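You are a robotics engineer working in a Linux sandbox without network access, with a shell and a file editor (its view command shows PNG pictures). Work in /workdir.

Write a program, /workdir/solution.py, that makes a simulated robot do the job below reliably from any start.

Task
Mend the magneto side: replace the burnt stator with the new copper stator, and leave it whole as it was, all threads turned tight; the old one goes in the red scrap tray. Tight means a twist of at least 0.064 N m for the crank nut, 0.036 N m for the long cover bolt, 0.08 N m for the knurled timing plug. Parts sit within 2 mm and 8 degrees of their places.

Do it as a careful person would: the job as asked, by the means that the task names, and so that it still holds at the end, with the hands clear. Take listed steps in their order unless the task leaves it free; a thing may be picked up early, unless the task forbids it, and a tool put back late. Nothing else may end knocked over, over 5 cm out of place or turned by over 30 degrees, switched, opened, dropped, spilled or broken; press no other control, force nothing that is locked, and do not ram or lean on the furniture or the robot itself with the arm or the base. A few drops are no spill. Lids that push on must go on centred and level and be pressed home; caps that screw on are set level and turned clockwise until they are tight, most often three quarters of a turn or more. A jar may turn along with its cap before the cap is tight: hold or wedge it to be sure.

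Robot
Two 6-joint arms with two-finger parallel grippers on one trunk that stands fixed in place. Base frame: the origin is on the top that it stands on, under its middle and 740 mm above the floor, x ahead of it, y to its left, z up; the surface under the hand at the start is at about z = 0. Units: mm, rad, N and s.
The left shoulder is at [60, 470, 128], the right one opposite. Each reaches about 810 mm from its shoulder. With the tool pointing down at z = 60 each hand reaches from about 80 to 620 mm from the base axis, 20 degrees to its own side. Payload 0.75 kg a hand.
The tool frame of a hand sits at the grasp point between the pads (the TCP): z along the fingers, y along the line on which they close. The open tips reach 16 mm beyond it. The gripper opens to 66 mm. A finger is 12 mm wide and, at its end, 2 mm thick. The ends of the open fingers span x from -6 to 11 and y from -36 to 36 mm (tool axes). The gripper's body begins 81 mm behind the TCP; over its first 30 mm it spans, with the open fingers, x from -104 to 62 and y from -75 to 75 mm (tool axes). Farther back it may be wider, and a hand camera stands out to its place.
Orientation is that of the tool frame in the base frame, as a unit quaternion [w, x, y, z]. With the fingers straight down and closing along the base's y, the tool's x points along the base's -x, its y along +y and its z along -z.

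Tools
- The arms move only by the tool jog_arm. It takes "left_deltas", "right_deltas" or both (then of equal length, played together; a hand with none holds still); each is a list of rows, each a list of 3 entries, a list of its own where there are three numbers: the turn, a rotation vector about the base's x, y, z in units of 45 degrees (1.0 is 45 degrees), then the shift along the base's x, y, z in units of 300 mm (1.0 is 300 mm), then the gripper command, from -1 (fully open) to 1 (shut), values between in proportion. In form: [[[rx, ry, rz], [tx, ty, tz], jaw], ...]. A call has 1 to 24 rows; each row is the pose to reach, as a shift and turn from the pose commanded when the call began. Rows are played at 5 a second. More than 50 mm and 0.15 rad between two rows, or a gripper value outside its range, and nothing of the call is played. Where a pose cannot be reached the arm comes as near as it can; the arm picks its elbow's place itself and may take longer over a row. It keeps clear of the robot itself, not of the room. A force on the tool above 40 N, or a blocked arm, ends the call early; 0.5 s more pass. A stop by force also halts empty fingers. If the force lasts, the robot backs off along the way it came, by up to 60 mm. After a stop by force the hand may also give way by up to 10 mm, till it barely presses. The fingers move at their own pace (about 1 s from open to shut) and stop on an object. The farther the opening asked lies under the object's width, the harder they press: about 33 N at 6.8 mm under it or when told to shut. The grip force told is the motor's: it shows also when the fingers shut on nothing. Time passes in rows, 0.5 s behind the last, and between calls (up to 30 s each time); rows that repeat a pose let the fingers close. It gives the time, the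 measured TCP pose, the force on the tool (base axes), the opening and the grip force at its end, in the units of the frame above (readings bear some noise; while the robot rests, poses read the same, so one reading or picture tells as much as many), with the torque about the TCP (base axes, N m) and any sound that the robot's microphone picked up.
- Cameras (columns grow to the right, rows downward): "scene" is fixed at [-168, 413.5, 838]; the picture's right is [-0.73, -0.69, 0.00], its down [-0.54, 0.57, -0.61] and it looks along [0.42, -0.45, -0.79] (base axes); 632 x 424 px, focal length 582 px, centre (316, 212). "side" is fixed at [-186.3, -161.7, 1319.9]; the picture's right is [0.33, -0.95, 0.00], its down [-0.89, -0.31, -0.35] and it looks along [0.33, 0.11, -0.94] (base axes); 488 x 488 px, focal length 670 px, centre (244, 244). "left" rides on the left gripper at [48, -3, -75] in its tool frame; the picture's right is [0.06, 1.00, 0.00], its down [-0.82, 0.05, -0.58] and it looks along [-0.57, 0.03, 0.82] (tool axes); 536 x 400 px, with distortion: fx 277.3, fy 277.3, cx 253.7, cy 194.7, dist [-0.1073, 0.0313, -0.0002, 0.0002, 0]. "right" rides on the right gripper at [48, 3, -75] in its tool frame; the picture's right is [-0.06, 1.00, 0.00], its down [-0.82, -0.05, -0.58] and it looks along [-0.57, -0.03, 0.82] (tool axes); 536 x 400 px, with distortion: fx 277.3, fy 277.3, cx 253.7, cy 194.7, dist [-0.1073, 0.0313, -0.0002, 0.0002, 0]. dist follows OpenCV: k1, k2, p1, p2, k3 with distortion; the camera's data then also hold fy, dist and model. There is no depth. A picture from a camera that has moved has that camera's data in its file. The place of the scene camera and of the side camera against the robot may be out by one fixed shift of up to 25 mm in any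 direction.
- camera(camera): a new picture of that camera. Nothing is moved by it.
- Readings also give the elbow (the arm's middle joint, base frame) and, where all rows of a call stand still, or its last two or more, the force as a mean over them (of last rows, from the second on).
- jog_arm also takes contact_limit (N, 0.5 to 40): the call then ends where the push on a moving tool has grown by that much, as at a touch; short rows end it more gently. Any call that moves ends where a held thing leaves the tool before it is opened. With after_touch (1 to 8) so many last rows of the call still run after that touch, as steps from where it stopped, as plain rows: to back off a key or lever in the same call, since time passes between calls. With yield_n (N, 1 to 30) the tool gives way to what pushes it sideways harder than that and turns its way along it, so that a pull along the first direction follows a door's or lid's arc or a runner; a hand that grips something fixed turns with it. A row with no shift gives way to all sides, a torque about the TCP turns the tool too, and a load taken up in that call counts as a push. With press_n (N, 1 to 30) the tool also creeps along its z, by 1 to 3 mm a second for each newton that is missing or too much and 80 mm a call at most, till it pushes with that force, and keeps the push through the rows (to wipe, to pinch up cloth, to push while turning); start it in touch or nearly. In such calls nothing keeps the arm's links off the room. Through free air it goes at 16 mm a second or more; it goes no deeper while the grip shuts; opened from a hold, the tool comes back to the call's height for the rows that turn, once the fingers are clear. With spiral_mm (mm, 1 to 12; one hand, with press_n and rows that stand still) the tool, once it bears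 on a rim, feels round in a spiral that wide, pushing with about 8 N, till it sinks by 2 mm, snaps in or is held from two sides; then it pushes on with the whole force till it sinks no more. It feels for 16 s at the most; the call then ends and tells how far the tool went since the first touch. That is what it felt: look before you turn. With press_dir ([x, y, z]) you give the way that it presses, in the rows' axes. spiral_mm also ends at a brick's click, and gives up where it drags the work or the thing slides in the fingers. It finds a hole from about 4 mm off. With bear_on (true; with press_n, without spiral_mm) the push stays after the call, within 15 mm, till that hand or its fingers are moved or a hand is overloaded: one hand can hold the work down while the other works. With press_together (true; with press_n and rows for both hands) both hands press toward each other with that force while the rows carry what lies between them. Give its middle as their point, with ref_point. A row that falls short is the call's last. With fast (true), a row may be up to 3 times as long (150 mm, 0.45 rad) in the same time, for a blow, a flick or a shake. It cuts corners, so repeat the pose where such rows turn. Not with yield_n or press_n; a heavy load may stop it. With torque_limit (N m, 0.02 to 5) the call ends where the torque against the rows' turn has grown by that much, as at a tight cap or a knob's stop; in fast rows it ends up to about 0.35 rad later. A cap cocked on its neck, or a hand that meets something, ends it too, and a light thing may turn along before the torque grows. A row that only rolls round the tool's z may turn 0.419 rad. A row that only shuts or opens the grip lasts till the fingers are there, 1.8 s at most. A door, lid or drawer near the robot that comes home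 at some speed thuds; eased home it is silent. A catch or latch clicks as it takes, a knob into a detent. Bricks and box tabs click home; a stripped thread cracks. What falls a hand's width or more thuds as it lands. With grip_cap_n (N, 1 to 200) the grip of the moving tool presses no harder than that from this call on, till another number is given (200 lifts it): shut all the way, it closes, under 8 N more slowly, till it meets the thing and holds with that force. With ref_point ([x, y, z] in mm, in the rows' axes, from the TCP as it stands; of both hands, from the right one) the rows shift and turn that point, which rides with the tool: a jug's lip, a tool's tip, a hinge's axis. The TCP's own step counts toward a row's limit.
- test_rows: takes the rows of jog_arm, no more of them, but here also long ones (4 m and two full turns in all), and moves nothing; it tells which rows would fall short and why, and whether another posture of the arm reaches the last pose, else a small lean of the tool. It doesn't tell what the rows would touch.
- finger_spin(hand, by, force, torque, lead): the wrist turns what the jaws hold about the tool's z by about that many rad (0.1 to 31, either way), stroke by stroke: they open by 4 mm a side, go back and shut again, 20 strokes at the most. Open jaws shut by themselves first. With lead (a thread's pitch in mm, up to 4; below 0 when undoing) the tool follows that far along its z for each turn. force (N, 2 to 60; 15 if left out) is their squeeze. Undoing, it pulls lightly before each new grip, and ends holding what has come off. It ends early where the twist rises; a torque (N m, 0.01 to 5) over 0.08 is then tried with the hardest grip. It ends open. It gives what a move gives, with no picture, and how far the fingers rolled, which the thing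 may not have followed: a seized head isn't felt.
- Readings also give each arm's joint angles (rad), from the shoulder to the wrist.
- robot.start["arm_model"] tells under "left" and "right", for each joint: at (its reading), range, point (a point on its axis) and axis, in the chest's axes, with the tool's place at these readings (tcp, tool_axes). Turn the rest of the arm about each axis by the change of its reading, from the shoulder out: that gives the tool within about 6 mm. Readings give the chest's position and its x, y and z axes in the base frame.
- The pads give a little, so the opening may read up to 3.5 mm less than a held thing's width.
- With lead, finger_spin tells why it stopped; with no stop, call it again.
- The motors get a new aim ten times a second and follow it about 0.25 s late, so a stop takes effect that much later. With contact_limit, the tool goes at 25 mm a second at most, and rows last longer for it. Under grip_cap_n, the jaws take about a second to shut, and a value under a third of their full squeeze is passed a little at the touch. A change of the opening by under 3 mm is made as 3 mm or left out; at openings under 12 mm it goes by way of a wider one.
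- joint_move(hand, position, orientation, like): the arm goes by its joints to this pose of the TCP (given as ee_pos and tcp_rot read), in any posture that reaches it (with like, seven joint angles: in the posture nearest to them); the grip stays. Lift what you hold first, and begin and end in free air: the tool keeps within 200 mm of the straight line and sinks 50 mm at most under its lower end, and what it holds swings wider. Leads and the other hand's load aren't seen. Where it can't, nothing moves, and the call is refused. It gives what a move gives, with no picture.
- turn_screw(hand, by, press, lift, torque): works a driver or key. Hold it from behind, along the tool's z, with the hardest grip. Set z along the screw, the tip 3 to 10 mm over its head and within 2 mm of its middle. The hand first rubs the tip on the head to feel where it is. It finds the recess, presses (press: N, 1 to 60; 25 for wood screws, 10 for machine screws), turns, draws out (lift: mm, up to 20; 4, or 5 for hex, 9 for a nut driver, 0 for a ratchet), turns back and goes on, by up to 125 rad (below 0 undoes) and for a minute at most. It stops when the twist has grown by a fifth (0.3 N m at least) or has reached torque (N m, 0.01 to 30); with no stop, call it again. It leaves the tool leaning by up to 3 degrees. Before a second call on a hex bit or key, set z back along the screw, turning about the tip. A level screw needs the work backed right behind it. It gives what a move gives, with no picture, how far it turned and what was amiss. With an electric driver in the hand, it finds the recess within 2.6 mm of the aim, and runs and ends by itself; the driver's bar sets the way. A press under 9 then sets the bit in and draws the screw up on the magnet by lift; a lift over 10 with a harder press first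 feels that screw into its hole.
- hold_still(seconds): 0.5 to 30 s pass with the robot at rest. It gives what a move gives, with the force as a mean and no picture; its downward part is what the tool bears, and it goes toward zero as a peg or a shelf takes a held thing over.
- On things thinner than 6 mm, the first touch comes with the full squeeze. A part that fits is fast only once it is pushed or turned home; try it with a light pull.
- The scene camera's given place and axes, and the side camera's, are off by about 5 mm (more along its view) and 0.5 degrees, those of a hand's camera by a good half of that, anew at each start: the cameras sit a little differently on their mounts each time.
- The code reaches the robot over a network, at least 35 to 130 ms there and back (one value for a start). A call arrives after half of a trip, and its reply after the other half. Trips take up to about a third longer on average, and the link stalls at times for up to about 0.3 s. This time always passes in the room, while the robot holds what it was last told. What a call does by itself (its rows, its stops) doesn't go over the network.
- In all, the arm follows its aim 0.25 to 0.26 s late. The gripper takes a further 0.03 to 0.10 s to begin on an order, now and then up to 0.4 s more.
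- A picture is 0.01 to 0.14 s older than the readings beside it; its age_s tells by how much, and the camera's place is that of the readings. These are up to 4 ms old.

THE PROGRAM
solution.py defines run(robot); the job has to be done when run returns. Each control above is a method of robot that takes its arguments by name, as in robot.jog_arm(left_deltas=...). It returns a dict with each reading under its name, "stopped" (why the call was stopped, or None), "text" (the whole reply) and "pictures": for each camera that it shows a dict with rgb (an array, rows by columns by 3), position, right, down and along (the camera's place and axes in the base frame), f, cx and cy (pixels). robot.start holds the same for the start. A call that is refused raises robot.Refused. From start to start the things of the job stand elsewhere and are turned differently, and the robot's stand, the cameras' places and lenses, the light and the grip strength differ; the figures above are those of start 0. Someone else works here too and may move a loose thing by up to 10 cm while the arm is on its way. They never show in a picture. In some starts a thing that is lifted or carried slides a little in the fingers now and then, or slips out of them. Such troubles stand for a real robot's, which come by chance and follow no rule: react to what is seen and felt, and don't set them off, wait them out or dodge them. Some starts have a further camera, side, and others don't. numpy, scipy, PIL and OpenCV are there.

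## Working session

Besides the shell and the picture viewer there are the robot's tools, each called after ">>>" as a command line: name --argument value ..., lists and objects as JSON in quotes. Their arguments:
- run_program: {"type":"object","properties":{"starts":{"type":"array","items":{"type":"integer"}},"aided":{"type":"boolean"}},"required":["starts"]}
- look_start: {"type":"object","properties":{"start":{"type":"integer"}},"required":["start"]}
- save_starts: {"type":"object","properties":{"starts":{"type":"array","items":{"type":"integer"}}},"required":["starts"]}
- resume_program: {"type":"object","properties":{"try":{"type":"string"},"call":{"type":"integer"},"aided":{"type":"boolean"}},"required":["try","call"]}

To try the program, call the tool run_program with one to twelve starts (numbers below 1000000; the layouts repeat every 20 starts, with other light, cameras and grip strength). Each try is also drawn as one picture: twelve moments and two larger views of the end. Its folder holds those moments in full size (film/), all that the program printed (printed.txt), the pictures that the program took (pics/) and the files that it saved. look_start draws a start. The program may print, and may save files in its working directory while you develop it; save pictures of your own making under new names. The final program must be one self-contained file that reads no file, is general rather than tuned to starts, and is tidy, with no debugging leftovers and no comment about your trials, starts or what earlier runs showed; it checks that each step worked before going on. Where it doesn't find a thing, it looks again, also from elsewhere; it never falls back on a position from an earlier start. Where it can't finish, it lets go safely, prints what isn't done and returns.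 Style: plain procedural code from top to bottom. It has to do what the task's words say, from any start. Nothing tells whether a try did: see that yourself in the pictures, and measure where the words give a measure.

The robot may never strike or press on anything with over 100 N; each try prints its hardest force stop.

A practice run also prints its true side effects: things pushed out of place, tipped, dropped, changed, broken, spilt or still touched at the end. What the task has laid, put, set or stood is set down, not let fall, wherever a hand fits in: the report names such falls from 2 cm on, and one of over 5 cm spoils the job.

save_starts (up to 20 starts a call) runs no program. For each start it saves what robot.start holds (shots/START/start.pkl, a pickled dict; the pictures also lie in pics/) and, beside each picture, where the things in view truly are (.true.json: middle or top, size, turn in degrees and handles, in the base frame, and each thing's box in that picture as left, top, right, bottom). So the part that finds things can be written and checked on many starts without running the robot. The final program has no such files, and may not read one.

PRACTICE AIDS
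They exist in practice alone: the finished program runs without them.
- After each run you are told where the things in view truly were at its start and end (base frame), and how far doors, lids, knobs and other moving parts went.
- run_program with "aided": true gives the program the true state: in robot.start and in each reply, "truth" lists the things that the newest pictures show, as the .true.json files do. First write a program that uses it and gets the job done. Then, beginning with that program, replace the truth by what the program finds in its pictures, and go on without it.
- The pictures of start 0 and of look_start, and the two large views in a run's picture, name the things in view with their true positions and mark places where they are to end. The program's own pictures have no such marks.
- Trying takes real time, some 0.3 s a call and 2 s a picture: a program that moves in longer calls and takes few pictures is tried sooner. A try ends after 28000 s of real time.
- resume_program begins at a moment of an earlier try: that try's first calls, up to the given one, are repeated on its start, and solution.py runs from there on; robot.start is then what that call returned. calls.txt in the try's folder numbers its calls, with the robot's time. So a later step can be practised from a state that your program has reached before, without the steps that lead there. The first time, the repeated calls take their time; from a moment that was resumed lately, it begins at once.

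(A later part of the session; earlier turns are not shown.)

>>> run_program --starts '[2012,2013,2014,2015,2016,2017,2018,2019,2020,2021,2022,2023]'

```text
start 2012: the program ran to its end; ended at 1488 s after 873 calls; force stops 0; side effects: none; picture: runs/077_start2012/film.png
truly, at the start (base frame, mm): small sprocket middle [270.0, -172.0, 69.0], turned -90.0 degrees; domed magneto cover middle [244.0, -31.0, 94.0], turned -90.0 degrees; neutral switch middle [200.0, -165.0, 64.0], turned -90.0 degrees; copper stator middle [77.0, -273.0, 8.0], turned -135.0 degrees; sprocket collar middle [270.0, -172.0, 81.0], turned -90.0 degrees; long cover bolt middle [316.0, -78.0, 88.0], turned -90.0 degrees; long cover bolt middle [242.0, 40.0, 88.0], turned -90.0 degrees; long cover bolt middle [177.0, -82.0, 88.0], turned -90.0 degrees; knurled timing plug middle [245.0, -40.0, 130.0], turned -90.0 degrees; mag scrap top [218.0, 167.0, 4.0], turned -70.0 degrees; red scrap tray middle [218.0, 167.0, 11.0], turned -70.0 degrees; leaflet middle [543.0, -57.0, 133.0], turned -95.0 degrees
truly, at the end (base frame, mm): small sprocket middle [270.0, -172.0, 69.0], turned -90.0 degrees; domed magneto cover middle [244.0, -31.0, 94.0], turned -90.0 degrees; neutral switch middle [200.0, -165.0, 64.0], turned -90.0 degrees; copper stator middle [245.0, -40.0, 66.0], turned -90.0 degrees; sprocket collar middle [270.0, -172.0, 81.0], turned -90.0 degrees; long cover bolt middle [316.0, -78.0, 88.0], turned 120.0 degrees; long cover bolt middle [242.0, 40.0, 88.0], turned 101.0 degrees; long cover bolt middle [177.0, -82.0, 88.0], turned -146.0 degrees; knurled timing plug middle [244.0, -40.0, 130.0], turned -90.0 degrees; burnt stator middle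 [212.0, 166.0, 12.0], turned -90.0 degrees; mag scrap top [218.0, 167.0, 4.0], turned -71.0 degrees; red scrap tray middle [218.0, 167.0, 11.0], turned -71.0 degrees
The stator is replaced and the engine is whole again.

start 2013: the program ran to its end; ended at 1669 s after 997 calls; force stops 0; side effects: none; picture: runs/077_start2013/film.png
truly, at the start (base frame, mm): small sprocket middle [220.0, -122.0, 69.0], turned -90.0 degrees; domed magneto cover middle [194.0, 19.0, 94.0], turned -90.0 degrees; neutral switch middle [150.0, -115.0, 64.0], turned -90.0 degrees; copper stator middle [138.0, -290.0, 8.0], turned -44.0 degrees; sprocket collar middle [220.0, -122.0, 81.0], turned -90.0 degrees; long cover bolt middle [266.0, -28.0, 88.0], turned -90.0 degrees; long cover bolt middle [192.0, 90.0, 88.0], turned -90.0 degrees; long cover bolt middle [127.0, -32.0, 88.0], turned -90.0 degrees; knurled timing plug middle [195.0, 10.0, 130.0], turned -90.0 degrees; mag scrap top [283.0, 243.0, 4.0], turned -87.0 degrees; leaflet middle [444.0, -108.0, 133.0], turned -77.0 degrees; red scrap tray middle [283.0, 243.0, 11.0], turned -87.0 degrees
truly, at the end (base frame, mm): small sprocket middle [220.0, -122.0, 69.0], turned -90.0 degrees; domed magneto cover middle [194.0, 18.0, 94.0], turned -90.0 degrees; neutral switch middle [150.0, -115.0, 64.0], turned -90.0 degrees; copper stator middle [195.0, 10.0, 66.0], turned -90.0 degrees; sprocket collar middle [220.0, -122.0, 81.0], turned -90.0 degrees; long cover bolt middle [266.0, -28.0, 88.0], turned 93.0 degrees; long cover bolt middle [192.0, 90.0, 88.0], turned 76.0 degrees; long cover bolt middle [127.0, -32.0, 88.0], turned -88.0 degrees; knurled timing plug middle [194.0,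 10.0, 130.0], turned -90.0 degrees; burnt stator middle [284.0, 239.0, 12.0], turned -91.0 degrees; mag scrap top [283.0, 243.0, 4.0], turned -87.0 degrees; red scrap tray middle [283.0, 243.0, 11.0], turned -87.0 degrees
The stator is replaced and the engine is whole again.

start 2014: the program ran to its end; ended at 1531 s after 892 calls; force stops 0; side effects: none; picture: runs/077_start2014/film.png
truly, at the start (base frame, mm): small sprocket middle [270.0, -72.0, 69.0], turned -90.0 degrees; domed magneto cover middle [244.0, 69.0, 94.0], turned -90.0 degrees; neutral switch middle [200.0, -65.0, 64.0], turned -90.0 degrees; copper stator middle [122.0, -193.0, 8.0], turned -21.0 degrees; sprocket collar middle [270.0, -72.0, 81.0], turned -90.0 degrees; long cover bolt middle [316.0, 23.0, 88.0], turned -90.0 degrees; long cover bolt middle [242.0, 140.0, 88.0], turned -90.0 degrees; long cover bolt middle [177.0, 18.0, 88.0], turned -90.0 degrees; knurled timing plug middle [245.0, 60.0, 130.0], turned -90.0 degrees; mag scrap top [189.0, 297.0, 4.0], turned -72.0 degrees; leaflet middle [494.0, 51.0, 133.0], turned -94.0 degrees; red scrap tray middle [189.0, 297.0, 11.0], turned -72.0 degrees
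truly, at the end (base frame, mm): small sprocket middle [270.0, -72.0, 69.0], turned -90.0 degrees; domed magneto cover middle [245.0, 68.0, 94.0], turned -90.0 degrees; neutral switch middle [200.0, -65.0, 64.0], turned -90.0 degrees; copper stator middle [245.0, 60.0, 66.0], turned -90.0 degrees; sprocket collar middle [270.0, -72.0, 81.0], turned -90.0 degrees; long cover bolt middle [316.0, 23.0, 88.0], turned 86.0 degrees; long cover bolt middle [242.0, 140.0, 88.0], turned 90.0 degrees; long cover bolt middle [177.0, 18.0, 88.0], turned 75.0 degrees; knurled timing plug middle [245.0, 60.0, 130.0], turned -90.0 degrees; burnt stator middle [191.0, 297.0, 12.0], turned -91.0 degrees; mag scrap top [189.0, 297.0, 4.0], turned -72.0 degrees; red scrap tray middle [189.0, 297.0, 11.0], turned -72.0 degrees
The stator is replaced and the engine is whole again.

start 2015: the program ran to its end; ended at 1538 s after 950 calls; force stops 0; side effects: none; picture: runs/077_start2015/film.png
truly, at the start (base frame, mm): small sprocket middle [220.0, -72.0, 69.0], turned -90.0 degrees; domed magneto cover middle [194.0, 69.0, 94.0], turned -90.0 degrees; neutral switch middle [150.0, -65.0, 64.0], turned -90.0 degrees; copper stator middle [99.0, -218.0, 8.0], turned 17.0 degrees; sprocket collar middle [220.0, -72.0, 81.0], turned -90.0 degrees; long cover bolt middle [266.0, 23.0, 88.0], turned -90.0 degrees; long cover bolt middle [192.0, 140.0, 88.0], turned -90.0 degrees; long cover bolt middle [127.0, 18.0, 88.0], turned -90.0 degrees; knurled timing plug middle [195.0, 60.0, 130.0], turned -90.0 degrees; mag scrap top [223.0, 324.0, 4.0], turned -96.0 degrees; leaflet middle [402.0, 12.0, 133.0], turned -86.0 degrees; red scrap tray middle [223.0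, 324.0, 11.0], turned -96.0 degrees
truly, at the end (base frame, mm): small sprocket middle [220.0, -72.0, 69.0], turned -90.0 degrees; domed magneto cover middle [194.0, 69.0, 94.0], turned -90.0 degrees; neutral switch middle [150.0, -65.0, 64.0], turned -90.0 degrees; copper stator middle [195.0, 60.0, 66.0], turned -90.0 degrees; sprocket collar middle [220.0, -72.0, 81.0], turned -90.0 degrees; long cover bolt middle [266.0, 23.0, 88.0], turned 23.0 degrees; long cover bolt middle [192.0, 140.0, 88.0], turned 84.0 degrees; long cover bolt middle [127.0, 18.0, 88.0], turned -168.0 degrees; knurled timing plug middle [195.0, 60.0, 130.0], turned -90.0 degrees; burnt stator middle [230.0, 321.0, 12.0], turned -90.0 degrees; mag scrap top [223.0, 324.0, 4.0], turned -96.0 degrees; red scrap tray middle [223.0, 324.0, 11.0], turned -96.0 degrees
Trying again, because the flywheel left the fingers.
The stator is replaced and the engine is whole again.

start 2016: the program ran to its end; ended at 1482 s after 877 calls; force stops 0; side effects: none; picture: runs/077_start2016/film.png
truly, at the start (base frame, mm): small sprocket middle [270.0, -72.0, 69.0], turned -90.0 degrees; domed magneto cover middle [244.0, 69.0, 94.0], turned -90.0 degrees; neutral switch middle [200.0, -65.0, 64.0], turned -90.0 degrees; copper stator middle [61.0, -233.0, 8.0], turned 158.0 degrees; sprocket collar middle [270.0, -72.0, 81.0], turned -90.0 degrees; long cover bolt middle [316.0, 23.0, 88.0], turned -90.0 degrees; long cover bolt middle [242.0, 140.0, 88.0], turned -90.0 degrees; long cover bolt middle [177.0, 18.0, 88.0], turned -90.0 degrees; knurled timing plug middle [245.0, 60.0, 130.0], turned -90.0 degrees; mag scrap top [210.0, 274.0, 4.0], turned -95.0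 degrees; red scrap tray middle [210.0, 274.0, 11.0], turned -95.0 degrees; leaflet middle [513.0, -98.0, 133.0], turned -88.0 degrees
truly, at the end (base frame, mm): small sprocket middle [270.0, -72.0, 69.0], turned -90.0 degrees; domed magneto cover middle [244.0, 69.0, 94.0], turned -90.0 degrees; neutral switch middle [200.0, -65.0, 64.0], turned -90.0 degrees; copper stator middle [245.0, 60.0, 66.0], turned -90.0 degrees; sprocket collar middle [270.0, -72.0, 81.0], turned -90.0 degrees; long cover bolt middle [316.0, 23.0, 88.0], turned 69.0 degrees; long cover bolt middle [242.0, 140.0, 88.0], turned 134.0 degrees; long cover bolt middle [177.0, 18.0, 88.0], turned 71.0 degrees; knurled timing plug middle [245.0, 60.0, 130.0], turned -90.0 degrees; burnt stator middle [215.0, 264.0, 12.0], turned -87.0 degrees; mag scrap top [210.0, 274.0, 4.0], turned -95.0 degrees; red scrap tray middle [210.0, 274.0, 11.0], turned -95.0 degrees
The stator is replaced and the engine is whole again.

start 2017: the program ran to its end; ended at 1607 s after 971 calls; force stops 0; side effects: none; picture: runs/077_start2017/film.png
truly, at the start (base frame, mm): small sprocket middle [220.0, -172.0, 69.0], turned -90.0 degrees; domed magneto cover middle [194.0, -31.0, 94.0], turned -90.0 degrees; neutral switch middle [150.0, -165.0, 64.0], turned -90.0 degrees; copper stator middle [97.0, -286.0, 8.0], turned 107.0 degrees; sprocket collar middle [220.0, -172.0, 81.0], turned -90.0 degrees; long cover bolt middle [266.0, -78.0, 88.0], turned -90.0 degrees; long cover bolt middle [192.0, 40.0, 88.0], turned -90.0 degrees; long cover bolt middle [127.0, -82.0, 88.0], turned -90.0 degrees; knurled timing plug middle [195.0, -40.0, 130.0], turned -90.0 degrees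; mag scrap top [205.0, 167.0, 4.0], turned -91.0 degrees; leaflet middle [441.0, -168.0, 133.0], turned -81.0 degrees; red scrap tray middle [205.0, 167.0, 11.0], turned -91.0 degrees
truly, at the end (base frame, mm): small sprocket middle [220.0, -172.0, 69.0], turned -90.0 degrees; domed magneto cover middle [194.0, -32.0, 94.0], turned -90.0 degrees; neutral switch middle [150.0, -165.0, 64.0], turned -90.0 degrees; copper stator middle [195.0, -40.0, 66.0], turned -90.0 degrees; sprocket collar middle [220.0, -172.0, 81.0], turned -90.0 degrees; long cover bolt middle [266.0, -78.0, 88.0], turned 83.0 degrees; long cover bolt middle [192.0, 40.0, 88.0], turned 78.0 degrees; long cover bolt middle [127.0, -82.0, 88.0], turned 112.0 degrees; knurled timing plug middle [195.0, -40.0, 130.0], turned -90.0 degrees; burnt stator middle [208.0, 168.0, 12.0], turned -89.0 degrees; mag scrap top [205.0, 167.0, 4.0], turned -91.0 degrees; leaflet middle [441.0, -168.0, 133.0], turned -81.0 degrees; red scrap tray middle [205.0, 167.0, 11.0], turned -91.0 degrees
The stator is replaced and the engine is whole again.

start 2018: the program ran to its end; ended at 1800 s after 1090 calls; force stops 0; side effects: none; picture: runs/077_start2018/film.png
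truly, at the start (base frame, mm): small sprocket middle [220.0, -122.0, 69.0], turned -90.0 degrees; domed magneto cover middle [194.0, 19.0, 94.0], turned -90.0 degrees; neutral switch middle [150.0, -115.0, 64.0], turned -90.0 degrees; copper stator middle [83.0, -246.0, 8.0], turned -126.0 degrees; sprocket collar middle [220.0, -122.0, 81.0], turned -90.0 degrees; long cover bolt middle [266.0, -28.0, 88.0], turned -90.0 degrees; long cover bolt middle [192.0, 90.0, 88.0], turned -90.0 degrees; long cover bolt middle [127.0, -32.0, 88.0], turned -90.0 degrees; knurled timing plug middle [195.0, 10.0, 130.0], turned -90.0 degrees; mag scrap top [161.0, 240.0, 4.0], turned -109.0 degrees; leaflet middle [483.0, 63.0, 133.0], turned -98.0 degrees; red scrap tray middle [161.0, 240.0, 11.0], turned -109.0 degrees
truly, at the end (base frame, mm): small sprocket middle [220.0, -122.0, 69.0], turned -90.0 degrees; domed magneto cover middle [195.0, 19.0, 94.0], turned -90.0 degrees; neutral switch middle [150.0, -115.0, 64.0], turned -90.0 degrees; copper stator middle [195.0, 10.0, 66.0], turned -90.0 degrees; sprocket collar middle [220.0, -122.0, 81.0], turned -90.0 degrees; long cover bolt middle [266.0, -28.0, 88.0], turned 95.0 degrees; long cover bolt middle [192.0, 90.0, 88.0], turned 101.0 degrees; long cover bolt middle [127.0, -32.0, 88.0], turned -132.0 degrees; knurled timing plug middle [196.0, 10.0, 130.0], turned -90.0 degrees; burnt stator middle [162.0, 236.0, 12.0], turned -90.0 degrees; mag scrap top [161.0, 240.0, 4.0], turned -109.0 degrees; red scrap tray middle [161.0, 240.0, 11.0], turned -109.0 degrees
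The stator is replaced and the engine is whole again.

start 2019: the program ran to its end; ended at 104 s after 82 calls; force stops 0; side effects: none; picture: runs/077_start2019/film.png
truly, at the start (base frame, mm): small sprocket middle [220.0, -122.0, 69.0], turned -90.0 degrees; domed magneto cover middle [194.0, 19.0, 94.0], turned -90.0 degrees; neutral switch middle [150.0, -115.0, 64.0], turned -90.0 degrees; copper stator middle [91.0, -296.0, 8.0], turned 107.0 degrees; sprocket collar middle [220.0, -122.0, 81.0], turned -90.0 degrees; long cover bolt middle [266.0, -28.0, 88.0], turned -90.0 degrees; long cover bolt middle [192.0, 90.0, 88.0], turned -90.0 degrees; long cover bolt middle [127.0, -32.0, 88.0], turned -90.0 degrees; knurled timing plug middle [195.0, 10.0, 130.0], turned -90.0 degrees; mag scrap top [169.0, 278.0, 4.0], turned -76.0 degrees; leaflet middle [479.0, -59.0, 133.0], turned -95.0 degrees; red scrap tray middle [169.0, 278.0, 11.0], turned -76.0 degrees
truly, at the end (base frame, mm): small sprocket middle [220.0, -122.0, 69.0], turned -90.0 degrees; domed magneto cover middle [194.0, 19.0, 94.0], turned -90.0 degrees; neutral switch middle [150.0, -115.0, 64.0], turned -90.0 degrees; copper stator middle [91.0, -296.0, 8.0], turned 107.0 degrees; sprocket collar middle [220.0, -122.0, 81.0], turned -90.0 degrees; long cover bolt middle [266.0, -28.0, 88.0], turned -90.0 degrees; long cover bolt middle [192.0, 90.0, 88.0], turned -90.0 degrees; long cover bolt middle [127.0, -32.0, 88.0], turned -90.0 degrees; knurled timing plug middle [195.0, 10.0, 130.0], turned -90.0 degrees; mag scrap top [169.0, 278.0, 4.0], turned -76.0 degrees; red scrap tray middle [169.0, 278.0, 11.0], turned -76.0 degrees
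Stopped because the scrap tray or the copper stator was not found. Not done: survey the bench; undo the cover bolts; take off the cover; take off the crank nut; take off the washer; take off the flywheel; put the burnt stator in the scrap tray; fit the copper stator; refit the flywheel; refit the washer; refit and tighten the crank nut; refit the cover; tighten the cover bolts; tighten the timing plug

start 2020: the program ran to its end; ended at 1556 s after 908 calls; force stops 0; side effects: none; picture: runs/077_start2020/film.png
truly, at the start (base frame, mm): small sprocket middle [270.0, -72.0, 69.0], turned -90.0 degrees; domed magneto cover middle [244.0, 69.0, 94.0], turned -90.0 degrees; neutral switch middle [200.0, -65.0, 64.0], turned -90.0 degrees; copper stator middle [178.0, -263.0, 8.0], turned -18.0 degrees; sprocket collar middle [270.0, -72.0, 81.0], turned -90.0 degrees; long cover bolt middle [316.0, 22.0, 88.0], turned -90.0 degrees; long cover bolt middle [242.0, 140.0, 88.0], turned -90.0 degrees; long cover bolt middle [177.0, 18.0, 88.0], turned -90.0 degrees; knurled timing plug middle [245.0, 60.0, 130.0], turned -90.0 degrees; mag scrap top [314.0, 249.0, 4.0], turned -108.0 degrees; red scrap tray middle [314.0, 249.0, 11.0], turned -108.0 degrees; leaflet middle [530.0, -85.0, 133.0], turned -80.0 degrees
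truly, at the end (base frame, mm): small sprocket middle [270.0, -72.0, 69.0], turned -90.0 degrees; domed magneto cover middle [245.0, 69.0, 94.0], turned -90.0 degrees; neutral switch middle [200.0, -65.0, 64.0], turned -90.0 degrees; copper stator middle [245.0, 60.0, 66.0], turned -90.0 degrees; sprocket collar middle [270.0, -72.0, 81.0], turned -90.0 degrees; long cover bolt middle [316.0, 22.0, 88.0], turned 93.0 degrees; long cover bolt middle [242.0, 140.0, 88.0], turned 94.0 degrees; long cover bolt middle [177.0, 18.0, 88.0], turned 16.0 degrees; knurled timing plug middle [246.0, 60.0, 130.0], turned -90.0 degrees; burnt stator middle [313.0, 246.0, 12.0], turned -90.0 degrees; mag scrap top [314.0, 249.0, 4.0], turned -108.0 degrees; red scrap tray middle [314.0, 249.0, 11.0], turned -108.0 degrees
The stator is replaced and the engine is whole again.

start 2021: the program ran to its end; ended at 1532 s after 899 calls; force stops 0; side effects: none; picture: runs/077_start2021/film.png
truly, at the start (base frame, mm): small sprocket middle [270.0, -72.0, 69.0], turned -90.0 degrees; domed magneto cover middle [244.0, 69.0, 94.0], turned -90.0 degrees; neutral switch middle [200.0, -65.0, 64.0], turned -90.0 degrees; copper stator middle [101.0, -218.0, 8.0], turned -178.0 degrees; sprocket collar middle [270.0, -72.0, 81.0], turned -90.0 degrees; long cover bolt middle [316.0, 23.0, 88.0], turned -90.0 degrees; long cover bolt middle [242.0, 140.0, 88.0], turned -90.0 degrees; long cover bolt middle [177.0, 18.0, 88.0], turned -90.0 degrees; knurled timing plug middle [245.0, 60.0, 130.0], turned -90.0 degrees; mag scrap top [315.0, 306.0, 4.0], turned -82.0 degrees; leaflet middle [475.0, -77.0, 133.0], turned -83.0 degrees; red scrap tray middle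 [315.0, 306.0, 11.0], turned -82.0 degrees
truly, at the end (base frame, mm): small sprocket middle [270.0, -72.0, 69.0], turned -90.0 degrees; domed magneto cover middle [244.0, 68.0, 94.0], turned -90.0 degrees; neutral switch middle [200.0, -65.0, 64.0], turned -90.0 degrees; copper stator middle [245.0, 60.0, 66.0], turned -90.0 degrees; sprocket collar middle [270.0, -72.0, 81.0], turned -90.0 degrees; long cover bolt middle [316.0, 23.0, 88.0], turned 83.0 degrees; long cover bolt middle [242.0, 140.0, 88.0], turned 80.0 degrees; long cover bolt middle [177.0, 18.0, 88.0], turned 74.0 degrees; knurled timing plug middle [245.0, 60.0, 130.0], turned -90.0 degrees; burnt stator middle [315.0, 309.0, 12.0], turned -90.0 degrees; mag scrap top [315.0, 306.0, 4.0], turned -82.0 degrees; red scrap tray middle [315.0, 306.0, 11.0], turned -82.0 degrees
The stator is replaced and the engine is whole again.

start 2022: the program ran to its end; ended at 1759 s after 1065 calls; force stops 1, the hardest at 40 N; side effects: none; picture: runs/077_start2022/film.png
truly, at the start (base frame, mm): small sprocket middle [220.0, -122.0, 69.0], turned -90.0 degrees; domed magneto cover middle [194.0, 19.0, 94.0], turned -90.0 degrees; neutral switch middle [150.0, -115.0, 64.0], turned -90.0 degrees; copper stator middle [107.0, -226.0, 8.0], turned 70.0 degrees; sprocket collar middle [220.0, -122.0, 81.0], turned -90.0 degrees; long cover bolt middle [266.0, -28.0, 88.0], turned -90.0 degrees; long cover bolt middle [192.0, 90.0, 88.0], turned -90.0 degrees; long cover bolt middle [127.0, -32.0, 88.0], turned -90.0 degrees; knurled timing plug middle [195.0, 10.0, 130.0], turned -90.0 degrees; mag scrap top [226.0, 229.0, 4.0], turned -86.0 degrees; leaflet middle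 [446.0, -118.0, 133.0], turned -87.0 degrees; red scrap tray middle [226.0, 229.0, 11.0], turned -86.0 degrees
truly, at the end (base frame, mm): small sprocket middle [220.0, -122.0, 69.0], turned -90.0 degrees; domed magneto cover middle [195.0, 19.0, 94.0], turned -90.0 degrees; neutral switch middle [150.0, -115.0, 64.0], turned -90.0 degrees; copper stator middle [195.0, 10.0, 66.0], turned -90.0 degrees; sprocket collar middle [220.0, -122.0, 81.0], turned -90.0 degrees; long cover bolt middle [266.0, -28.0, 88.0], turned 151.0 degrees; long cover bolt middle [192.0, 90.0, 88.0], turned -172.0 degrees; long cover bolt middle [127.0, -32.0, 88.0], turned 104.0 degrees; knurled timing plug middle [195.0, 10.0, 130.0], turned -90.0 degrees; burnt stator middle [228.0, 227.0, 12.0], turned -90.0 degrees; mag scrap top [226.0, 228.0, 4.0], turned -86.0 degrees; red scrap tray middle [226.0, 228.0, 11.0], turned -86.0 degrees; leaflet middle [446.0, -118.0, 133.0], turned -87.0 degrees
Trying again, because the cover left the fingers.
The stator is replaced and the engine is whole again.

start 2023: the program ran to its end; ended at 1621 s after 935 calls; force stops 0; side effects: none; picture: runs/077_start2023/film.png
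truly, at the start (base frame, mm): small sprocket middle [270.0, -172.0, 69.0], turned -90.0 degrees; domed magneto cover middle [244.0, -31.0, 94.0], turned -90.0 degrees; neutral switch middle [200.0, -165.0, 64.0], turned -90.0 degrees; copper stator middle [112.0, -219.0, 8.0], turned -3.0 degrees; sprocket collar middle [270.0, -172.0, 81.0], turned -90.0 degrees; long cover bolt middle [316.0, -77.0, 88.0], turned -90.0 degrees; long cover bolt middle [242.0, 40.0, 88.0], turned -90.0 degrees; long cover bolt middle [177.0, -82.0, 88.0], turned -90.0 degrees; knurled timing plug middle [245.0, -40.0, 130.0], turned -90.0 degrees; mag scrap top [278.0, 171.0, 4.0], turned -60.0 degrees; red scrap tray middle [278.0, 171.0, 11.0], turned -60.0 degrees; leaflet middle [545.0, -41.0, 133.0], turned -84.0 degrees
truly, at the end (base frame, mm): small sprocket middle [270.0, -172.0, 69.0], turned -90.0 degrees; domed magneto cover middle [244.0, -31.0, 94.0], turned -90.0 degrees; neutral switch middle [200.0, -165.0, 64.0], turned -90.0 degrees; copper stator middle [245.0, -40.0, 66.0], turned -90.0 degrees; sprocket collar middle [270.0, -172.0, 81.0], turned -90.0 degrees; long cover bolt middle [316.0, -77.0, 88.0], turned 84.0 degrees; long cover bolt middle [242.0, 40.0, 88.0], turned 74.0 degrees; long cover bolt middle [177.0, -82.0, 88.0], turned 31.0 degrees; knurled timing plug middle [244.0, -40.0, 130.0], turned -90.0 degrees; burnt stator middle [279.0, 171.0, 12.0], turned -90.0 degrees; mag scrap top [278.0, 171.0, 4.0], turned -60.0 degrees; red scrap tray middle [278.0, 171.0, 11.0], turned -60.0 degrees
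The stator is replaced and the engine is whole again.
```

```bash
cd /workdir; cmp solution.py /tmp/final_077.py && echo same; ls runs/077_start2019 runs/077_start2019/pics | head -80; cat dev/fin.py; cat /tmp/w/ms.py
```

```text
same
runs/077_start2019:
calls.txt
film
film.png
pics
printed.txt
solution.py

runs/077_start2019/pics:
000_left.json
000_left.png
000_right.json
000_right.png
000_scene.json
000_scene.png
000_side.json
000_side.png
007_left.json
007_left.png
009_left.json
009_left.png
012_left.json
012_left.png
014_left.json
014_left.png
017_left.json
017_left.png
019_left.json
019_left.png
022_left.json
022_left.png
026_right.json
026_right.png
028_right.json
028_right.png
030_right.json
030_right.png
033_right.json
033_right.png
035_right.json
035_right.png
037_right.json
037_right.png
040_right.json
040_right.png
044_left.json
044_left.png
046_left.json
046_left.png
048_left.json
048_left.png
051_left.json
051_left.png
053_right.json
053_right.png
055_right.json
055_right.png
058_right.json
058_right.png
060_right.json
060_right.png
063_left.json
063_left.png
065_left.json
065_left.png
067_left.json
067_left.png
070_left.json
070_left.png
072_right.json
072_right.png
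074_right.json
074_right.png
077_right.json
077_right.png
079_right.json
079_right.png
082_left.json
082_left.png
084_left.json
exec(open('/workdir/dev/sh.py').read())
def final_shot(run, n, like, width=66.0):
    """a picture of a final build's run, with the calibration of a dev run on the same start"""
    r = raw_shots(like); world.origin, world.axes = r['origin'], r['axes']; world.arms = [Record(**a, held=None) for a in r['arms']]
    f = glob.glob(f'/workdir/runs/{run}/pics/{n:03d}_*.png')[0]; name = f.split('_')[-1][:-4]
    pic = json.load(open(f[:-3] + 'json')); pic['rgb'] = cv2.imread(f)[:, :, ::-1]
    arm = [a for a in world.arms if a.name == name][0]
    Rc, tc = camera_place(pic); R = Rc @ arm.lens_R.T; p = tc - R @ arm.lens_t
    q = arm.q.copy(); scale = np.array([1 / 300] * 3 + [1] * 3)
    for _ in range(200):
        at, axes, J = forward(arm, q); miss, J = np.r_[p - at, turn_vector(R @ axes.T)] * scale, J * scale[:, None]
        step = np.linalg.solve(J.T @ J + 1e-6 * np.eye(6), J.T @ miss); q = q + step * min(1, 0.2 / max(np.abs(step).max(), 1e-9))
    arm.q = q; o = dict([o for o in r['shots'] if o['arm'] == name][-1]); o['R'], o['t'] = lens_pose(arm, q, arm.calibration)
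    o.update(picture=pic, tool=pose(arm), width=width, q=q, call=n)
    return build(o)
import sys,glob,cv2,numpy as np
# ms.py out run cols width n...
out,run,cols,w=sys.argv[1],sys.argv[2],int(sys.argv[3]),int(sys.argv[4]); ims=[]
for n in sys.argv[5:]:
    f=[f for f in glob.glob(f'/workdir/runs/{run}/pics/{int(n):03d}_*.png')][0]
    im=cv2.imread(f); im=cv2.resize(im,(w,w*400//536),interpolation=cv2.INTER_AREA); cv2.putText(im,n,(3,14),0,0.5,(0,255,255),1); ims.append(im)
while len(ims)%cols: ims.append(ims[0]*0)
cv2.imwrite(out,np.vstack([np.hstack(ims[i:i+cols]) for i in range(0,len(ims),cols)]))
```

```bash
cd /workdir; cat src/30_vision.py
```

```text
# ---------------------------------------------------------------- pictures

# Edges are sought in three channels: brightness, red against green, yellow against blue.
CHANNELS = np.array([[0.35, 0.5, 0.15], [1.6, -1.6, 0], [0.5, 0.5, -1]], np.float32)
ANY, BRIGHT, DARK = (0, 0, 0), (1, 0, 0), (-1, 0, 0)
BENCH, METAL, COPPER, RED, GREEN, YELLOW, EDGES = range(7)
ROBOT_GREY, GAMMA_OFFSET = np.array([1.04, 1, 0.92], np.float32), 14


def camera_place(picture):
    axes = np.array([picture['right'], picture['down'], picture['along']]).T
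    return nearest_rotation(axes), np.array(picture['position'], float)


def balanced(picture, camera):
    """A picture without its camera's colour cast, which shows in its darkest fifth: the grey of the robot itself."""
    raw = np.array(picture['rgb'], np.float32)
    if camera not in world.gains:
        dark = raw[raw.sum(2) <= np.percentile(raw.sum(2), 20)].mean(0) + GAMMA_OFFSET
        world.gains[camera] = ROBOT_GREY * dark[1] / dark
    rgb = np.maximum((raw + GAMMA_OFFSET) * world.gains[camera] - GAMMA_OFFSET, 0)
    # A channel that has run into its limit is taken to be no weaker than the others.
    return np.where(raw > 252, rgb.max(2, keepdims=True), rgb)


def make_shot(picture, camera, R, t, learn):
    """A picture with its place, its edge channels and, for each material, how well each pixel fits it."""
    rgb = balanced(picture, camera)
    level = np.log(cv2.GaussianBlur(rgb, (0, 0), 1.0) + 8)
    red, blue = level[..., 0] - level[..., 1], level[..., 2] - level[..., 1]
    greenish = (red + blue < -0.16) & (red < 0.05) & (blue < -0.03) & (level[..., 1] > 4.0)
    tints = world.tints.setdefault(camera, [(-0.1, -0.17)])
    if learn and greenish.sum() > 8000:
        tints += [(np.median(red[greenish]), np.median(blue[greenish]))] * 2
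    bench_red, bench_blue = np.median(tints, 0)
    red, blue = red - bench_red, blue - bench_blue
    materials = np.dstack([
        ramp(blue, 0.10, 0.05) * ramp(blue, -0.16, -0.10) * ramp(red, 0.36, 0.26) * ramp(red, -0.25, -0.15),
        ramp(red + blue, 0.06, 0.15) * ramp(blue, -0.08, -0.02) * ramp(red, 0.45, 0.35),
        ramp(red, 0.3, 0.5) * ramp(blue, -0.1, -0.3),
        ramp(red, 0.5, 0.8) * ramp(blue, -0.5, -0.35),
        ramp(red, -0.15, -0.35),
        ramp(red, 0.1, 0.2) * ramp(blue, -0.25, -0.5)]).astype(np.float32)
    return Record(R=R, t=t, focal=np.array([picture['f'], picture.get('fy', picture['f'])]),
                  centre=np.array([picture['cx'], picture['cy']]), dist=picture.get('dist', np.zeros(5)),
                  channels=cv2.GaussianBlur(rgb / 255, (0, 0), 0.7) @ CHANNELS.T, materials=materials,
                  tint=np.dstack([red, blue]).astype(np.float32), clear=np.ones(rgb.shape[:2], np.float32))


def without(shot, *outlines):
    """A picture in which the hulls of these sets of points are not looked at."""
    clear = shot.clear.copy()
    for points in outlines:
        cv2.fillConvexPoly(clear, cv2.convexHull(np.int32(project(shot, points))), 0)
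    return Record(**{**vars(shot), 'clear': clear})


def fixed_shot(picture, camera):
    R, t = camera_place(picture)
    return make_shot(picture, camera, world.axes.T @ R, (t - world.origin) @ world.axes, True)


def shoot(arm, learn=False):
    """A picture from a hand."""
    picture = call('camera', camera=arm.name)['pictures'][arm.name]
    shot = make_shot(picture, arm.name, *lens_pose(arm, arm.q, arm.calibration), learn)
    shot.arm, shot.q, shot.width = arm, arm.q, arm.width
    mask_fingers(shot, *pose(arm), 7 if len(arm.views) > 5 else 21)
    return shot


def mask_fingers(shot, p, R, margin):
    height, width = shot.clear.shape
    for way in (-1, 1):
        inner, outer, along_inner, along_outer = finger_edges(way, shot.width)
        corners = np.array([inner + 60 * along_inner, inner, outer, outer + 38 * along_outer])
        root, *middle, knuckle = project(shot, corners @ R.T + p)
        border = width / 2 + way * width
        outline = [[root[0], height], root, *middle, knuckle, [border, knuckle[1] + way * 18], [border, height]]
        cv2.fillPoly(shot.clear, [np.round(outline).astype(np.int32)], 0)
    shot.clear = cv2.erode(shot.clear, np.ones((margin, margin), np.uint8))


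def finger_edges(way, width):
    """A fingertip's far inner and near outer corner and the ways of their edges, in the tool frame."""
    return (np.array([-1.76, way * width / 2, 16]), np.array([8.16, way * (width / 2 + 1.86), 16]),
            np.array([-0.352, way * 0.097, -1]), np.array([0.201, way * 0.435, -1]))


def project(shot, points):
    """The pixels of points; those behind or far beside the camera land outside the picture."""
    seen = (points - shot.t) @ shot.R
    xy = seen[..., :2] / np.maximum(seen[..., 2:], 1)
    xy /= np.maximum(1, np.linalg.norm(xy, axis=-1, keepdims=True) / 2)
    k1, k2, p1, p2 = shot.dist[:4]
    r2 = (xy ** 2).sum(-1, keepdims=True)
    xy = xy * (1 + k1 * r2 + k2 * r2 ** 2) + 2 * xy[..., :1] * xy[..., 1:] * [p1, p2] + (r2 + 2 * xy ** 2) * [p2, p1]
    return xy * shot.focal + shot.centre


def sample(image, pixels, blend=cv2.INTER_LINEAR):
    """An image's values at these pixels; zero outside it."""
    flat = pixels.reshape(-1, 2).astype(np.float32)
    rows = np.pad(flat, ((0, -len(flat) % 256), (0, 0))).reshape(-1, 256, 2)
    values = cv2.remap(image, rows, None, blend).reshape((-1,) + image.shape[2:])
    return values[:len(flat)].reshape(pixels.shape[:-1] + image.shape[2:])


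def level_grid(middle, half, step, z):
    """Points of a level square round a middle, indexed by x and then y."""
    offsets = np.arange(-half, half + 1) * step
    x, y = np.meshgrid(middle[0] + offsets, middle[1] + offsets, indexing='ij')
    return np.dstack([x, y, np.full(x.shape, float(z))])


def edge_field(shot, pixels):
    """The direction of the edge at each of a grid of pixels, as a complex number of twice its angle."""
    image = sample(shot.channels, pixels)
    slope = cv2.Sobel(image, -1, 0, 1, scale=0.25) + 1j * cv2.Sobel(image, -1, 1, 0, scale=0.25)
    field = (slope ** 2).sum(2) / ((np.abs(slope) ** 2).sum(2) + 0.02 ** 2)
    return field * cv2.erode(sample(shot.clear, pixels), np.ones((3, 3)))


def search(shot, patches, near, radius, step, yaws, count=1):
    """The likeliest places and yaws, with their scores, of a thing given as (rows, material, weight) patches."""
    half = int(np.ceil(radius / step))
    size, pad = 2 * half + 1, int(max(span(rows.T).max() for rows, _, _ in patches) / step) + 1
    scores, full = np.zeros((len(yaws), size, size), np.float32), 0
    for rows, material, weight in patches:
        pixels = project(shot, level_grid(near, half + pad, step, near[2] + rows[0, 2]))
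        if material == EDGES:
            layers = edge_field(shot, pixels) * np.exp(-2j * np.pi * np.arange(12) / 12)[:, None, None]
        else:
            layers = [cv2.GaussianBlur(sample((shot.materials[..., material] - 0.4) * shot.clear, pixels), (0, 0), 0.7)]
        layers = [np.float32(layer.real * weight / len(rows)) for layer in layers]
        full += weight if material == EDGES else max(0.6 * weight, -0.4 * weight)
        for total, yaw in zip(scores, yaws):
            cells = np.rint((rows[:, :3] @ spin(yaw).T)[:, :2] / step).astype(int) + pad
            ways = np.rint((rows[:, -1] + yaw) / np.pi * len(layers)).astype(int) % len(layers)
            for (i, j), way in zip(cells, ways):
                total += layers[way][i:i + size, j:j + size]
    best, guesses = scores.max(0) / full, []
    for _ in range(count):
        i, j = np.unravel_index(best.argmax(), best.shape)
        guesses.append(Record(score=best[i, j], R=spin(yaws[scores[:, i, j].argmax()]),
                              t=near + np.array([i - half, j - half, 0]) * step))
        cv2.circle(best, (int(j), int(i)), int(12 / step), -1, -1)
    return guesses


def edge_patches(outline, R=np.eye(3)):
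    """An outline, turned so and seen from above, as patches of points and edge directions: one for each height."""
    points, _, tangents, _ = (rows @ R.T for rows in outline(250 * UP @ R))
    rows = np.c_[points, heading(tangents.T) + np.pi / 2][np.abs(tangents[:, 2]) < 0.8]
    levels = np.round(rows[:, 2] / 4)
    return [(rows[levels == level], EDGES, np.mean(levels == level)) for level in np.unique(levels)]


def find_edges(shot, points, normals, tangents, contrast, within):
    """For each model point the strongest fitting edge near it: its pixel, its normal, whether seen and found."""
    pixels = project(shot, points)
    along = project(shot, points + 0.1 * tangents) - pixels
    along /= np.linalg.norm(along, axis=1)[:, None] + 1e-12
    across = along[:, ::-1] * [1, -1]
    across *= np.sign(((project(shot, points + 0.1 * normals) - pixels) * across).sum(1))[:, None]
    offsets = np.arange(-within - 1, within + 1.01, 0.5)
    strips = (pixels[:, None, None] + offsets[:, None, None] * across[:, None, None]
              + np.array([-1.2, 0, 1.2])[:, None] * along[:, None, None])
    profile = sample(shot.channels, strips, cv2.INTER_CUBIC).mean(2)
    fall, offsets = profile[:, :-2] - profile[:, 2:], offsets[1:-1]
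    signed = np.maximum(0, np.einsum('nsc,nc->ns', fall, contrast))
    strength = np.where(np.any(contrast, axis=1)[:, None], signed, np.linalg.norm(fall, axis=2))
    peaks = (strength[:, 1:-1] > strength[:, :-2]) & (strength[:, 1:-1] >= strength[:, 2:])
    merit = peaks * strength[:, 1:-1] / (1 + (offsets[1:-1] / within) ** 2)
    k, each = merit.argmax(1) + 1, np.arange(len(points))
    before, peak, after = strength[each, k - 1], strength[each, k], strength[each, k + 1]
    shift = offsets[k] + np.clip(0.25 * (before - after) / np.minimum(before - 2 * peak + after, -1e-9), -0.5, 0.5)
    edges = pixels + shift[:, None] * across
    inside = np.all((pixels > within + 2) & (pixels < np.array(shot.clear.shape[::-1]) - within - 3), axis=1)
    seen = inside & (sample(shot.clear, pixels) > 0.9)
    strong = (merit.max(1) > 0) & (peak > np.clip(0.03 * profile[..., 0].mean(1), 0.004, 0.01))
    return edges, across, seen, seen & strong & (sample(shot.clear, edges) > 0.5)


def fit(shot, outline, R0, t0, spread, ranges=(6, 4, 3, 2, 2)):
    """Move a thing from its guessed pose, within the given spread, until its outline lies on the edges."""
    R, t, stiffness = R0, t0, 1 / np.array(spread) ** 2
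    for within in ranges:
        points, normals, tangents, contrast = outline((shot.t - t) @ R)
        edges, across, seen, found = find_edges(shot, points @ R.T + t, normals @ R.T, tangents @ R.T, contrast, within)
        for _ in range(3):
            levers = points @ R.T
            pixels = project(shot, levers + t)
            miss = ((pixels - edges) * across).sum(1)
            slope = np.array([((project(shot, levers + t + 0.01 * axis) - pixels) * across).sum(1) / 0.01
                              for axis in np.eye(3)]).T
            J = np.hstack([slope, np.cross(levers, slope)])
            weight = found / (1 + (miss / (within / 3.5)) ** 2) / (within / 3) ** 2
            information = J.T @ (J * weight[:, None])
            strayed = np.r_[t - t0, turn_vector(R @ R0.T)]
            step = -np.linalg.solve(information + np.diag(stiffness), J.T @ (weight * miss) + stiffness * strayed)
            R, t = turn(step[3:]) @ R, t + step[:3]
    count = int((found & (np.abs(miss) < 1)).sum())
    return Record(R=R, t=t, information=information, count=count, share=count / max(seen.sum(), 1),
                  whole=count / len(points))


# ---------------------------------------------------------------- shapes of the things

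# An outline gives the edges of a thing that can be seen from an eye, both in the thing's own frame.

def circle(radius, z, count, middle=(0, 0)):
    return np.array([polar(radius, degrees, z) for degrees in np.arange(count) * 360 / count]) + [*middle[:2], 0]


def rim(radius, z, count, contrast=ANY, middle=(0, 0)):
    """Rows of point, outward normal, tangent and contrast for a level circle."""
    normals = circle(1, 0, count)
    return np.hstack([circle(radius, z, count, middle), normals, np.cross(UP, normals), np.tile(contrast, (count, 1))])


def side(a, b, count, contrast=ANY, normal=None):
    """The same for a straight edge, which has the thing on its left unless a normal is given."""
    a, b = np.array(a, float), np.array(b, float)
    tangent = (b - a) / np.linalg.norm(b - a)
    normal = np.cross(tangent, UP) if normal is None else normal
    return np.array([[*(a + (b - a) * (i + 0.5) / count), *normal, *tangent, *contrast] for i in range(count)])


def square(half, z):
    """The same for the middle parts of the sides of a level square."""
    return np.vstack([side(R @ [half, -0.7 * half, z], R @ [half, 0.7 * half, z], 8)
                      for R in (spin(degrees * DEG) for degrees in range(0, 360, 90))])


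def facing(rows, eye):
    """For each row, how much its side is turned toward the eye: the sine of that angle."""
    sight = eye - rows[:, :3]
    return (sight * rows[:, 3:6]).sum(1) / np.linalg.norm(sight, axis=1)


def far_side(rows, eye):
    return rows[facing(rows, eye) < 0.05]


def near_side(rows, eye, slack=0.05):
    return rows[facing(rows, eye) > slack]


def visible(edges, eye, posts=()):
    """Split rows into their four parts, without those that upright posts (x, y, radius, low, high) hide."""
    rows = np.vstack(edges)
    for x, y, radius, low, high in posts:
        sight, off = eye - rows[:, :3], rows[:, :2] - [x, y]
        first, last = (np.clip((z - rows[:, 2]) / sight[:, 2], 0, 1) for z in (low, high))
        share = np.clip(-(off * sight[:, :2]).sum(1) / (sight[:, :2] ** 2).sum(1), first, last)
        rows = rows[(rows[:, 2] > high - 2) | (span((off + share[:, None] * sight[:, :2]).T) > radius)]
    return np.hsplit(rows, 4)


CASE = np.array([(-91.73, 55.82), (-93.71, -60.08), (-73.65, -149.88), (-19.83, -177.96), (61.73, -171.92),
                 (95.77, -60.16), (91.58, 61.77), (34.38, 99.97), (-30.09, 99.57)])
SWITCH, SPROCKET, COIL = (-45, -125), (25, -132), (58, 0)
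DOWELS = [(-70.21, 40.44), (64.0, 49.68)]
CASE_POSTS = [(*SPROCKET, 28, 62, 72), (*SPROCKET, 14, 62, 84), (*SWITCH, 11, 52, 71)]
OPEN_POSTS = [(0, 0, 51, 56, 82), (0, 0, 15, 82, 110), (*COIL, 12, 50, 78)]
BOLTS = [polar(80, degrees) for degrees in (92, 212, 332)]
LUGS = [polar(26.11, degrees) for degrees in (60, 180, 300)]
CASE_RIM = np.vstack([side([*a, 0], [*b, 0], 4) for a, b in zip(CASE, np.roll(CASE, -1, 0))])
ENGINE_PATCHES = [(CASE_RIM[:, :3] - 10 * CASE_RIM[:, 3:6] + 50 * UP, METAL, 2),
                  (CASE_RIM[:, :3] + 14 * CASE_RIM[:, 3:6] + 35 * UP, METAL, -2),
                  (circle(4, 72, 4, SWITCH), GREEN, 1), (circle(10, 85, 8, SPROCKET), YELLOW, 1)]


def beyond_case(points):
    """How far points lie outside the case's outline; below zero within it."""
    return (points @ CASE_RIM[:, 3:6].T - (CASE_RIM[:, :3] * CASE_RIM[:, 3:6]).sum(1)).max(-1)


def case_edges(eye):
    """The case shows its upper rim on the far side and its lower rim on the near side."""
    edges = [far_side(rim(9.61, 72.77, 16, (0, -1, 0), SWITCH), eye),
             far_side(rim(12.18, 86, 20, (0, 0, 1), SPROCKET), eye), rim(6.96, 86.9, 14, (0.3, 0, -1), SPROCKET)]
    edges += [rim(3.75, 53.9, 10, DARK, hole) for hole in ((-75.22, -85.03), (69.85, -98.28), (49.77, -160.24))]
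    for a, b in zip(CASE, np.roll(CASE, -1, 0)):
        length = np.linalg.norm(b - a)
        along = (b - a) / length
        outward = np.array([along[1], -along[0]])
        toward = (eye[:2] - a) @ outward
        if not -8 < toward < 25:
            z, out = (21.9, 1.49 * outward) if toward > 0 else (48.7, 0)
            edges.append(side([*(a + 7 * along + out), z], [*(b - 7 * along + out), z], int(length / 5), (0.3, 1, 0)))
    return edges


def closed_engine_outline(eye):
    edges = case_edges(eye) + [far_side(rim(68.96, 113.4, 60), eye), rim(14.68, 138.96, 24)]
    posts = [(0, 0, 70, 52, 110), (0, 0, 22, 117, 128), (0, 0, 16, 128, 139)]
    posts += [(*at, 10, 52, 75) for at in DOWELS] + [(*bolt[:2], 9, 52, 124) for bolt in BOLTS]
    return visible(edges + [rim(5.19, 124, 12, ANY, bolt) for bolt in BOLTS], eye, CASE_POSTS + posts)


def open_engine_outline(eye):
    edges = case_edges(eye) + [rim(71.26, 60.35, 60, (0, -1, 0)), rim(66.85, 60.35, 60, (0, 1, 0))]
    edges += [rim(3.25, 59.73, 10, DARK, bolt) for bolt in BOLTS] + [rim(3.32, 70.19, 10, DARK, at) for at in DOWELS]
    return visible(edges, eye, CASE_POSTS + OPEN_POSTS)


def cover_outline(eye):
    return visible([far_side(rim(68.96, 53.4, 60), eye), rim(14.68, 78.96, 24)], eye)


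def loose_heads_outline(eye):
    return visible([rim(5.19, 73, 12, ANY, bolt) for bolt in BOLTS], eye)


def flywheel_outline(eye):
    edges = [rim(49.76, 24.72, 60, (0, 0, 1)), rim(24.02, 27.54, 30, (-0.3, 0, -1))]
    edges += [rim(2.37, 27.96, 6, BRIGHT, polar(20.06, degrees)) for degrees in range(0, 360, 60)]
    for way in (-1, 1):
        edges += [rim(3.66, 24.72, 12, (-0.5, 0, -1), (way * 33.12, 0)),
                  side([way * 2.13, -31, 24.72], [way * 2.13, -46, 24.72], 12, (0.3, 0, -1), (way, 0, 0))]
    return visible(edges, eye, [(0, 0, 15, 28, 38), (0, 0, 6, 38, 54)])


def lugs_outline(eye):
    return visible([rim(4.68, 12.1, 16, ANY, lug) for lug in LUGS], eye)


def stator_outline(eye):
    edges = [rim(16.45, 11.12, 24), rim(21.89, 11.12, 30)] + [rim(4.68, 12.1, 10, ANY, lug) for lug in LUGS]
    for degrees in range(30, 360, 60):
        R = spin(degrees * DEG)
        for way, radius in ((1, 39.28), (-1, 35.99)):
            edges += [side(R @ [radius, -way * 9, 12.74], R @ [radius, way * 9, 12.74], 7, BRIGHT),
                      side(R @ [25, way * 7.42, 7.83], R @ [34, way * 7.42, 7.83], 4, ANY, R @ [0, way, 0])]
    return visible(edges, eye)


def nut_outline(eye):
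    """The nut is known from all sides, since it tumbles if it falls."""
    corners, flange, above = circle(9.94, 11.1, 6), rim(10.65, 0.8, 30), eye[2] / np.linalg.norm(eye)
    hexagon = np.vstack([side(a, b, 5) for a, b in zip(corners, np.roll(corners, -1, 0))])
    edges = [hexagon if above > 0.1 else near_side(hexagon, eye, -0.4 * above),
             flange if above < -0.1 else near_side(flange, eye)]
    if abs(above) > 0.3:
        edges.append(rim(5.32, 11.1 * (above > 0), 20, DARK))
    if abs(above) < 0.7:
        edges += [near_side(side(at, at - 8 * UP, 5, ANY, at * FLAT / 10), eye, -0.3) for at in corners]
    return visible(edges, eye)


def washer_outline(eye):
    metal, hole = (0.1, 1, -0.6), (-0.1, -1, 0.6)
    edges = [far_side(rim(12.4, 2.4, 36, metal), eye), near_side(rim(12.4, 0.3, 36, metal), eye),
             far_side(rim(5.4, 0.3, 20, hole), eye), near_side(rim(5.4, 2.4, 20, hole), eye)]
    return visible(edges, eye)


def finger_outline(width):
    edges = []
    for way in (-1, 1):
        inner, outer, along_inner, along_outer = finger_edges(way, width)
        edges += [side(outer + 2 * along_outer, outer + 18 * along_outer, 10, DARK, UP),
                  side(inner + [1, 0, 0], inner + [9, 0, 0], 6, DARK, (0, -way, 0)),
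                  side(inner + 2 * along_inner, inner + 25 * along_inner, 10, DARK, (0, -way, 0))]
    return lambda eye: visible(edges, eye)
```

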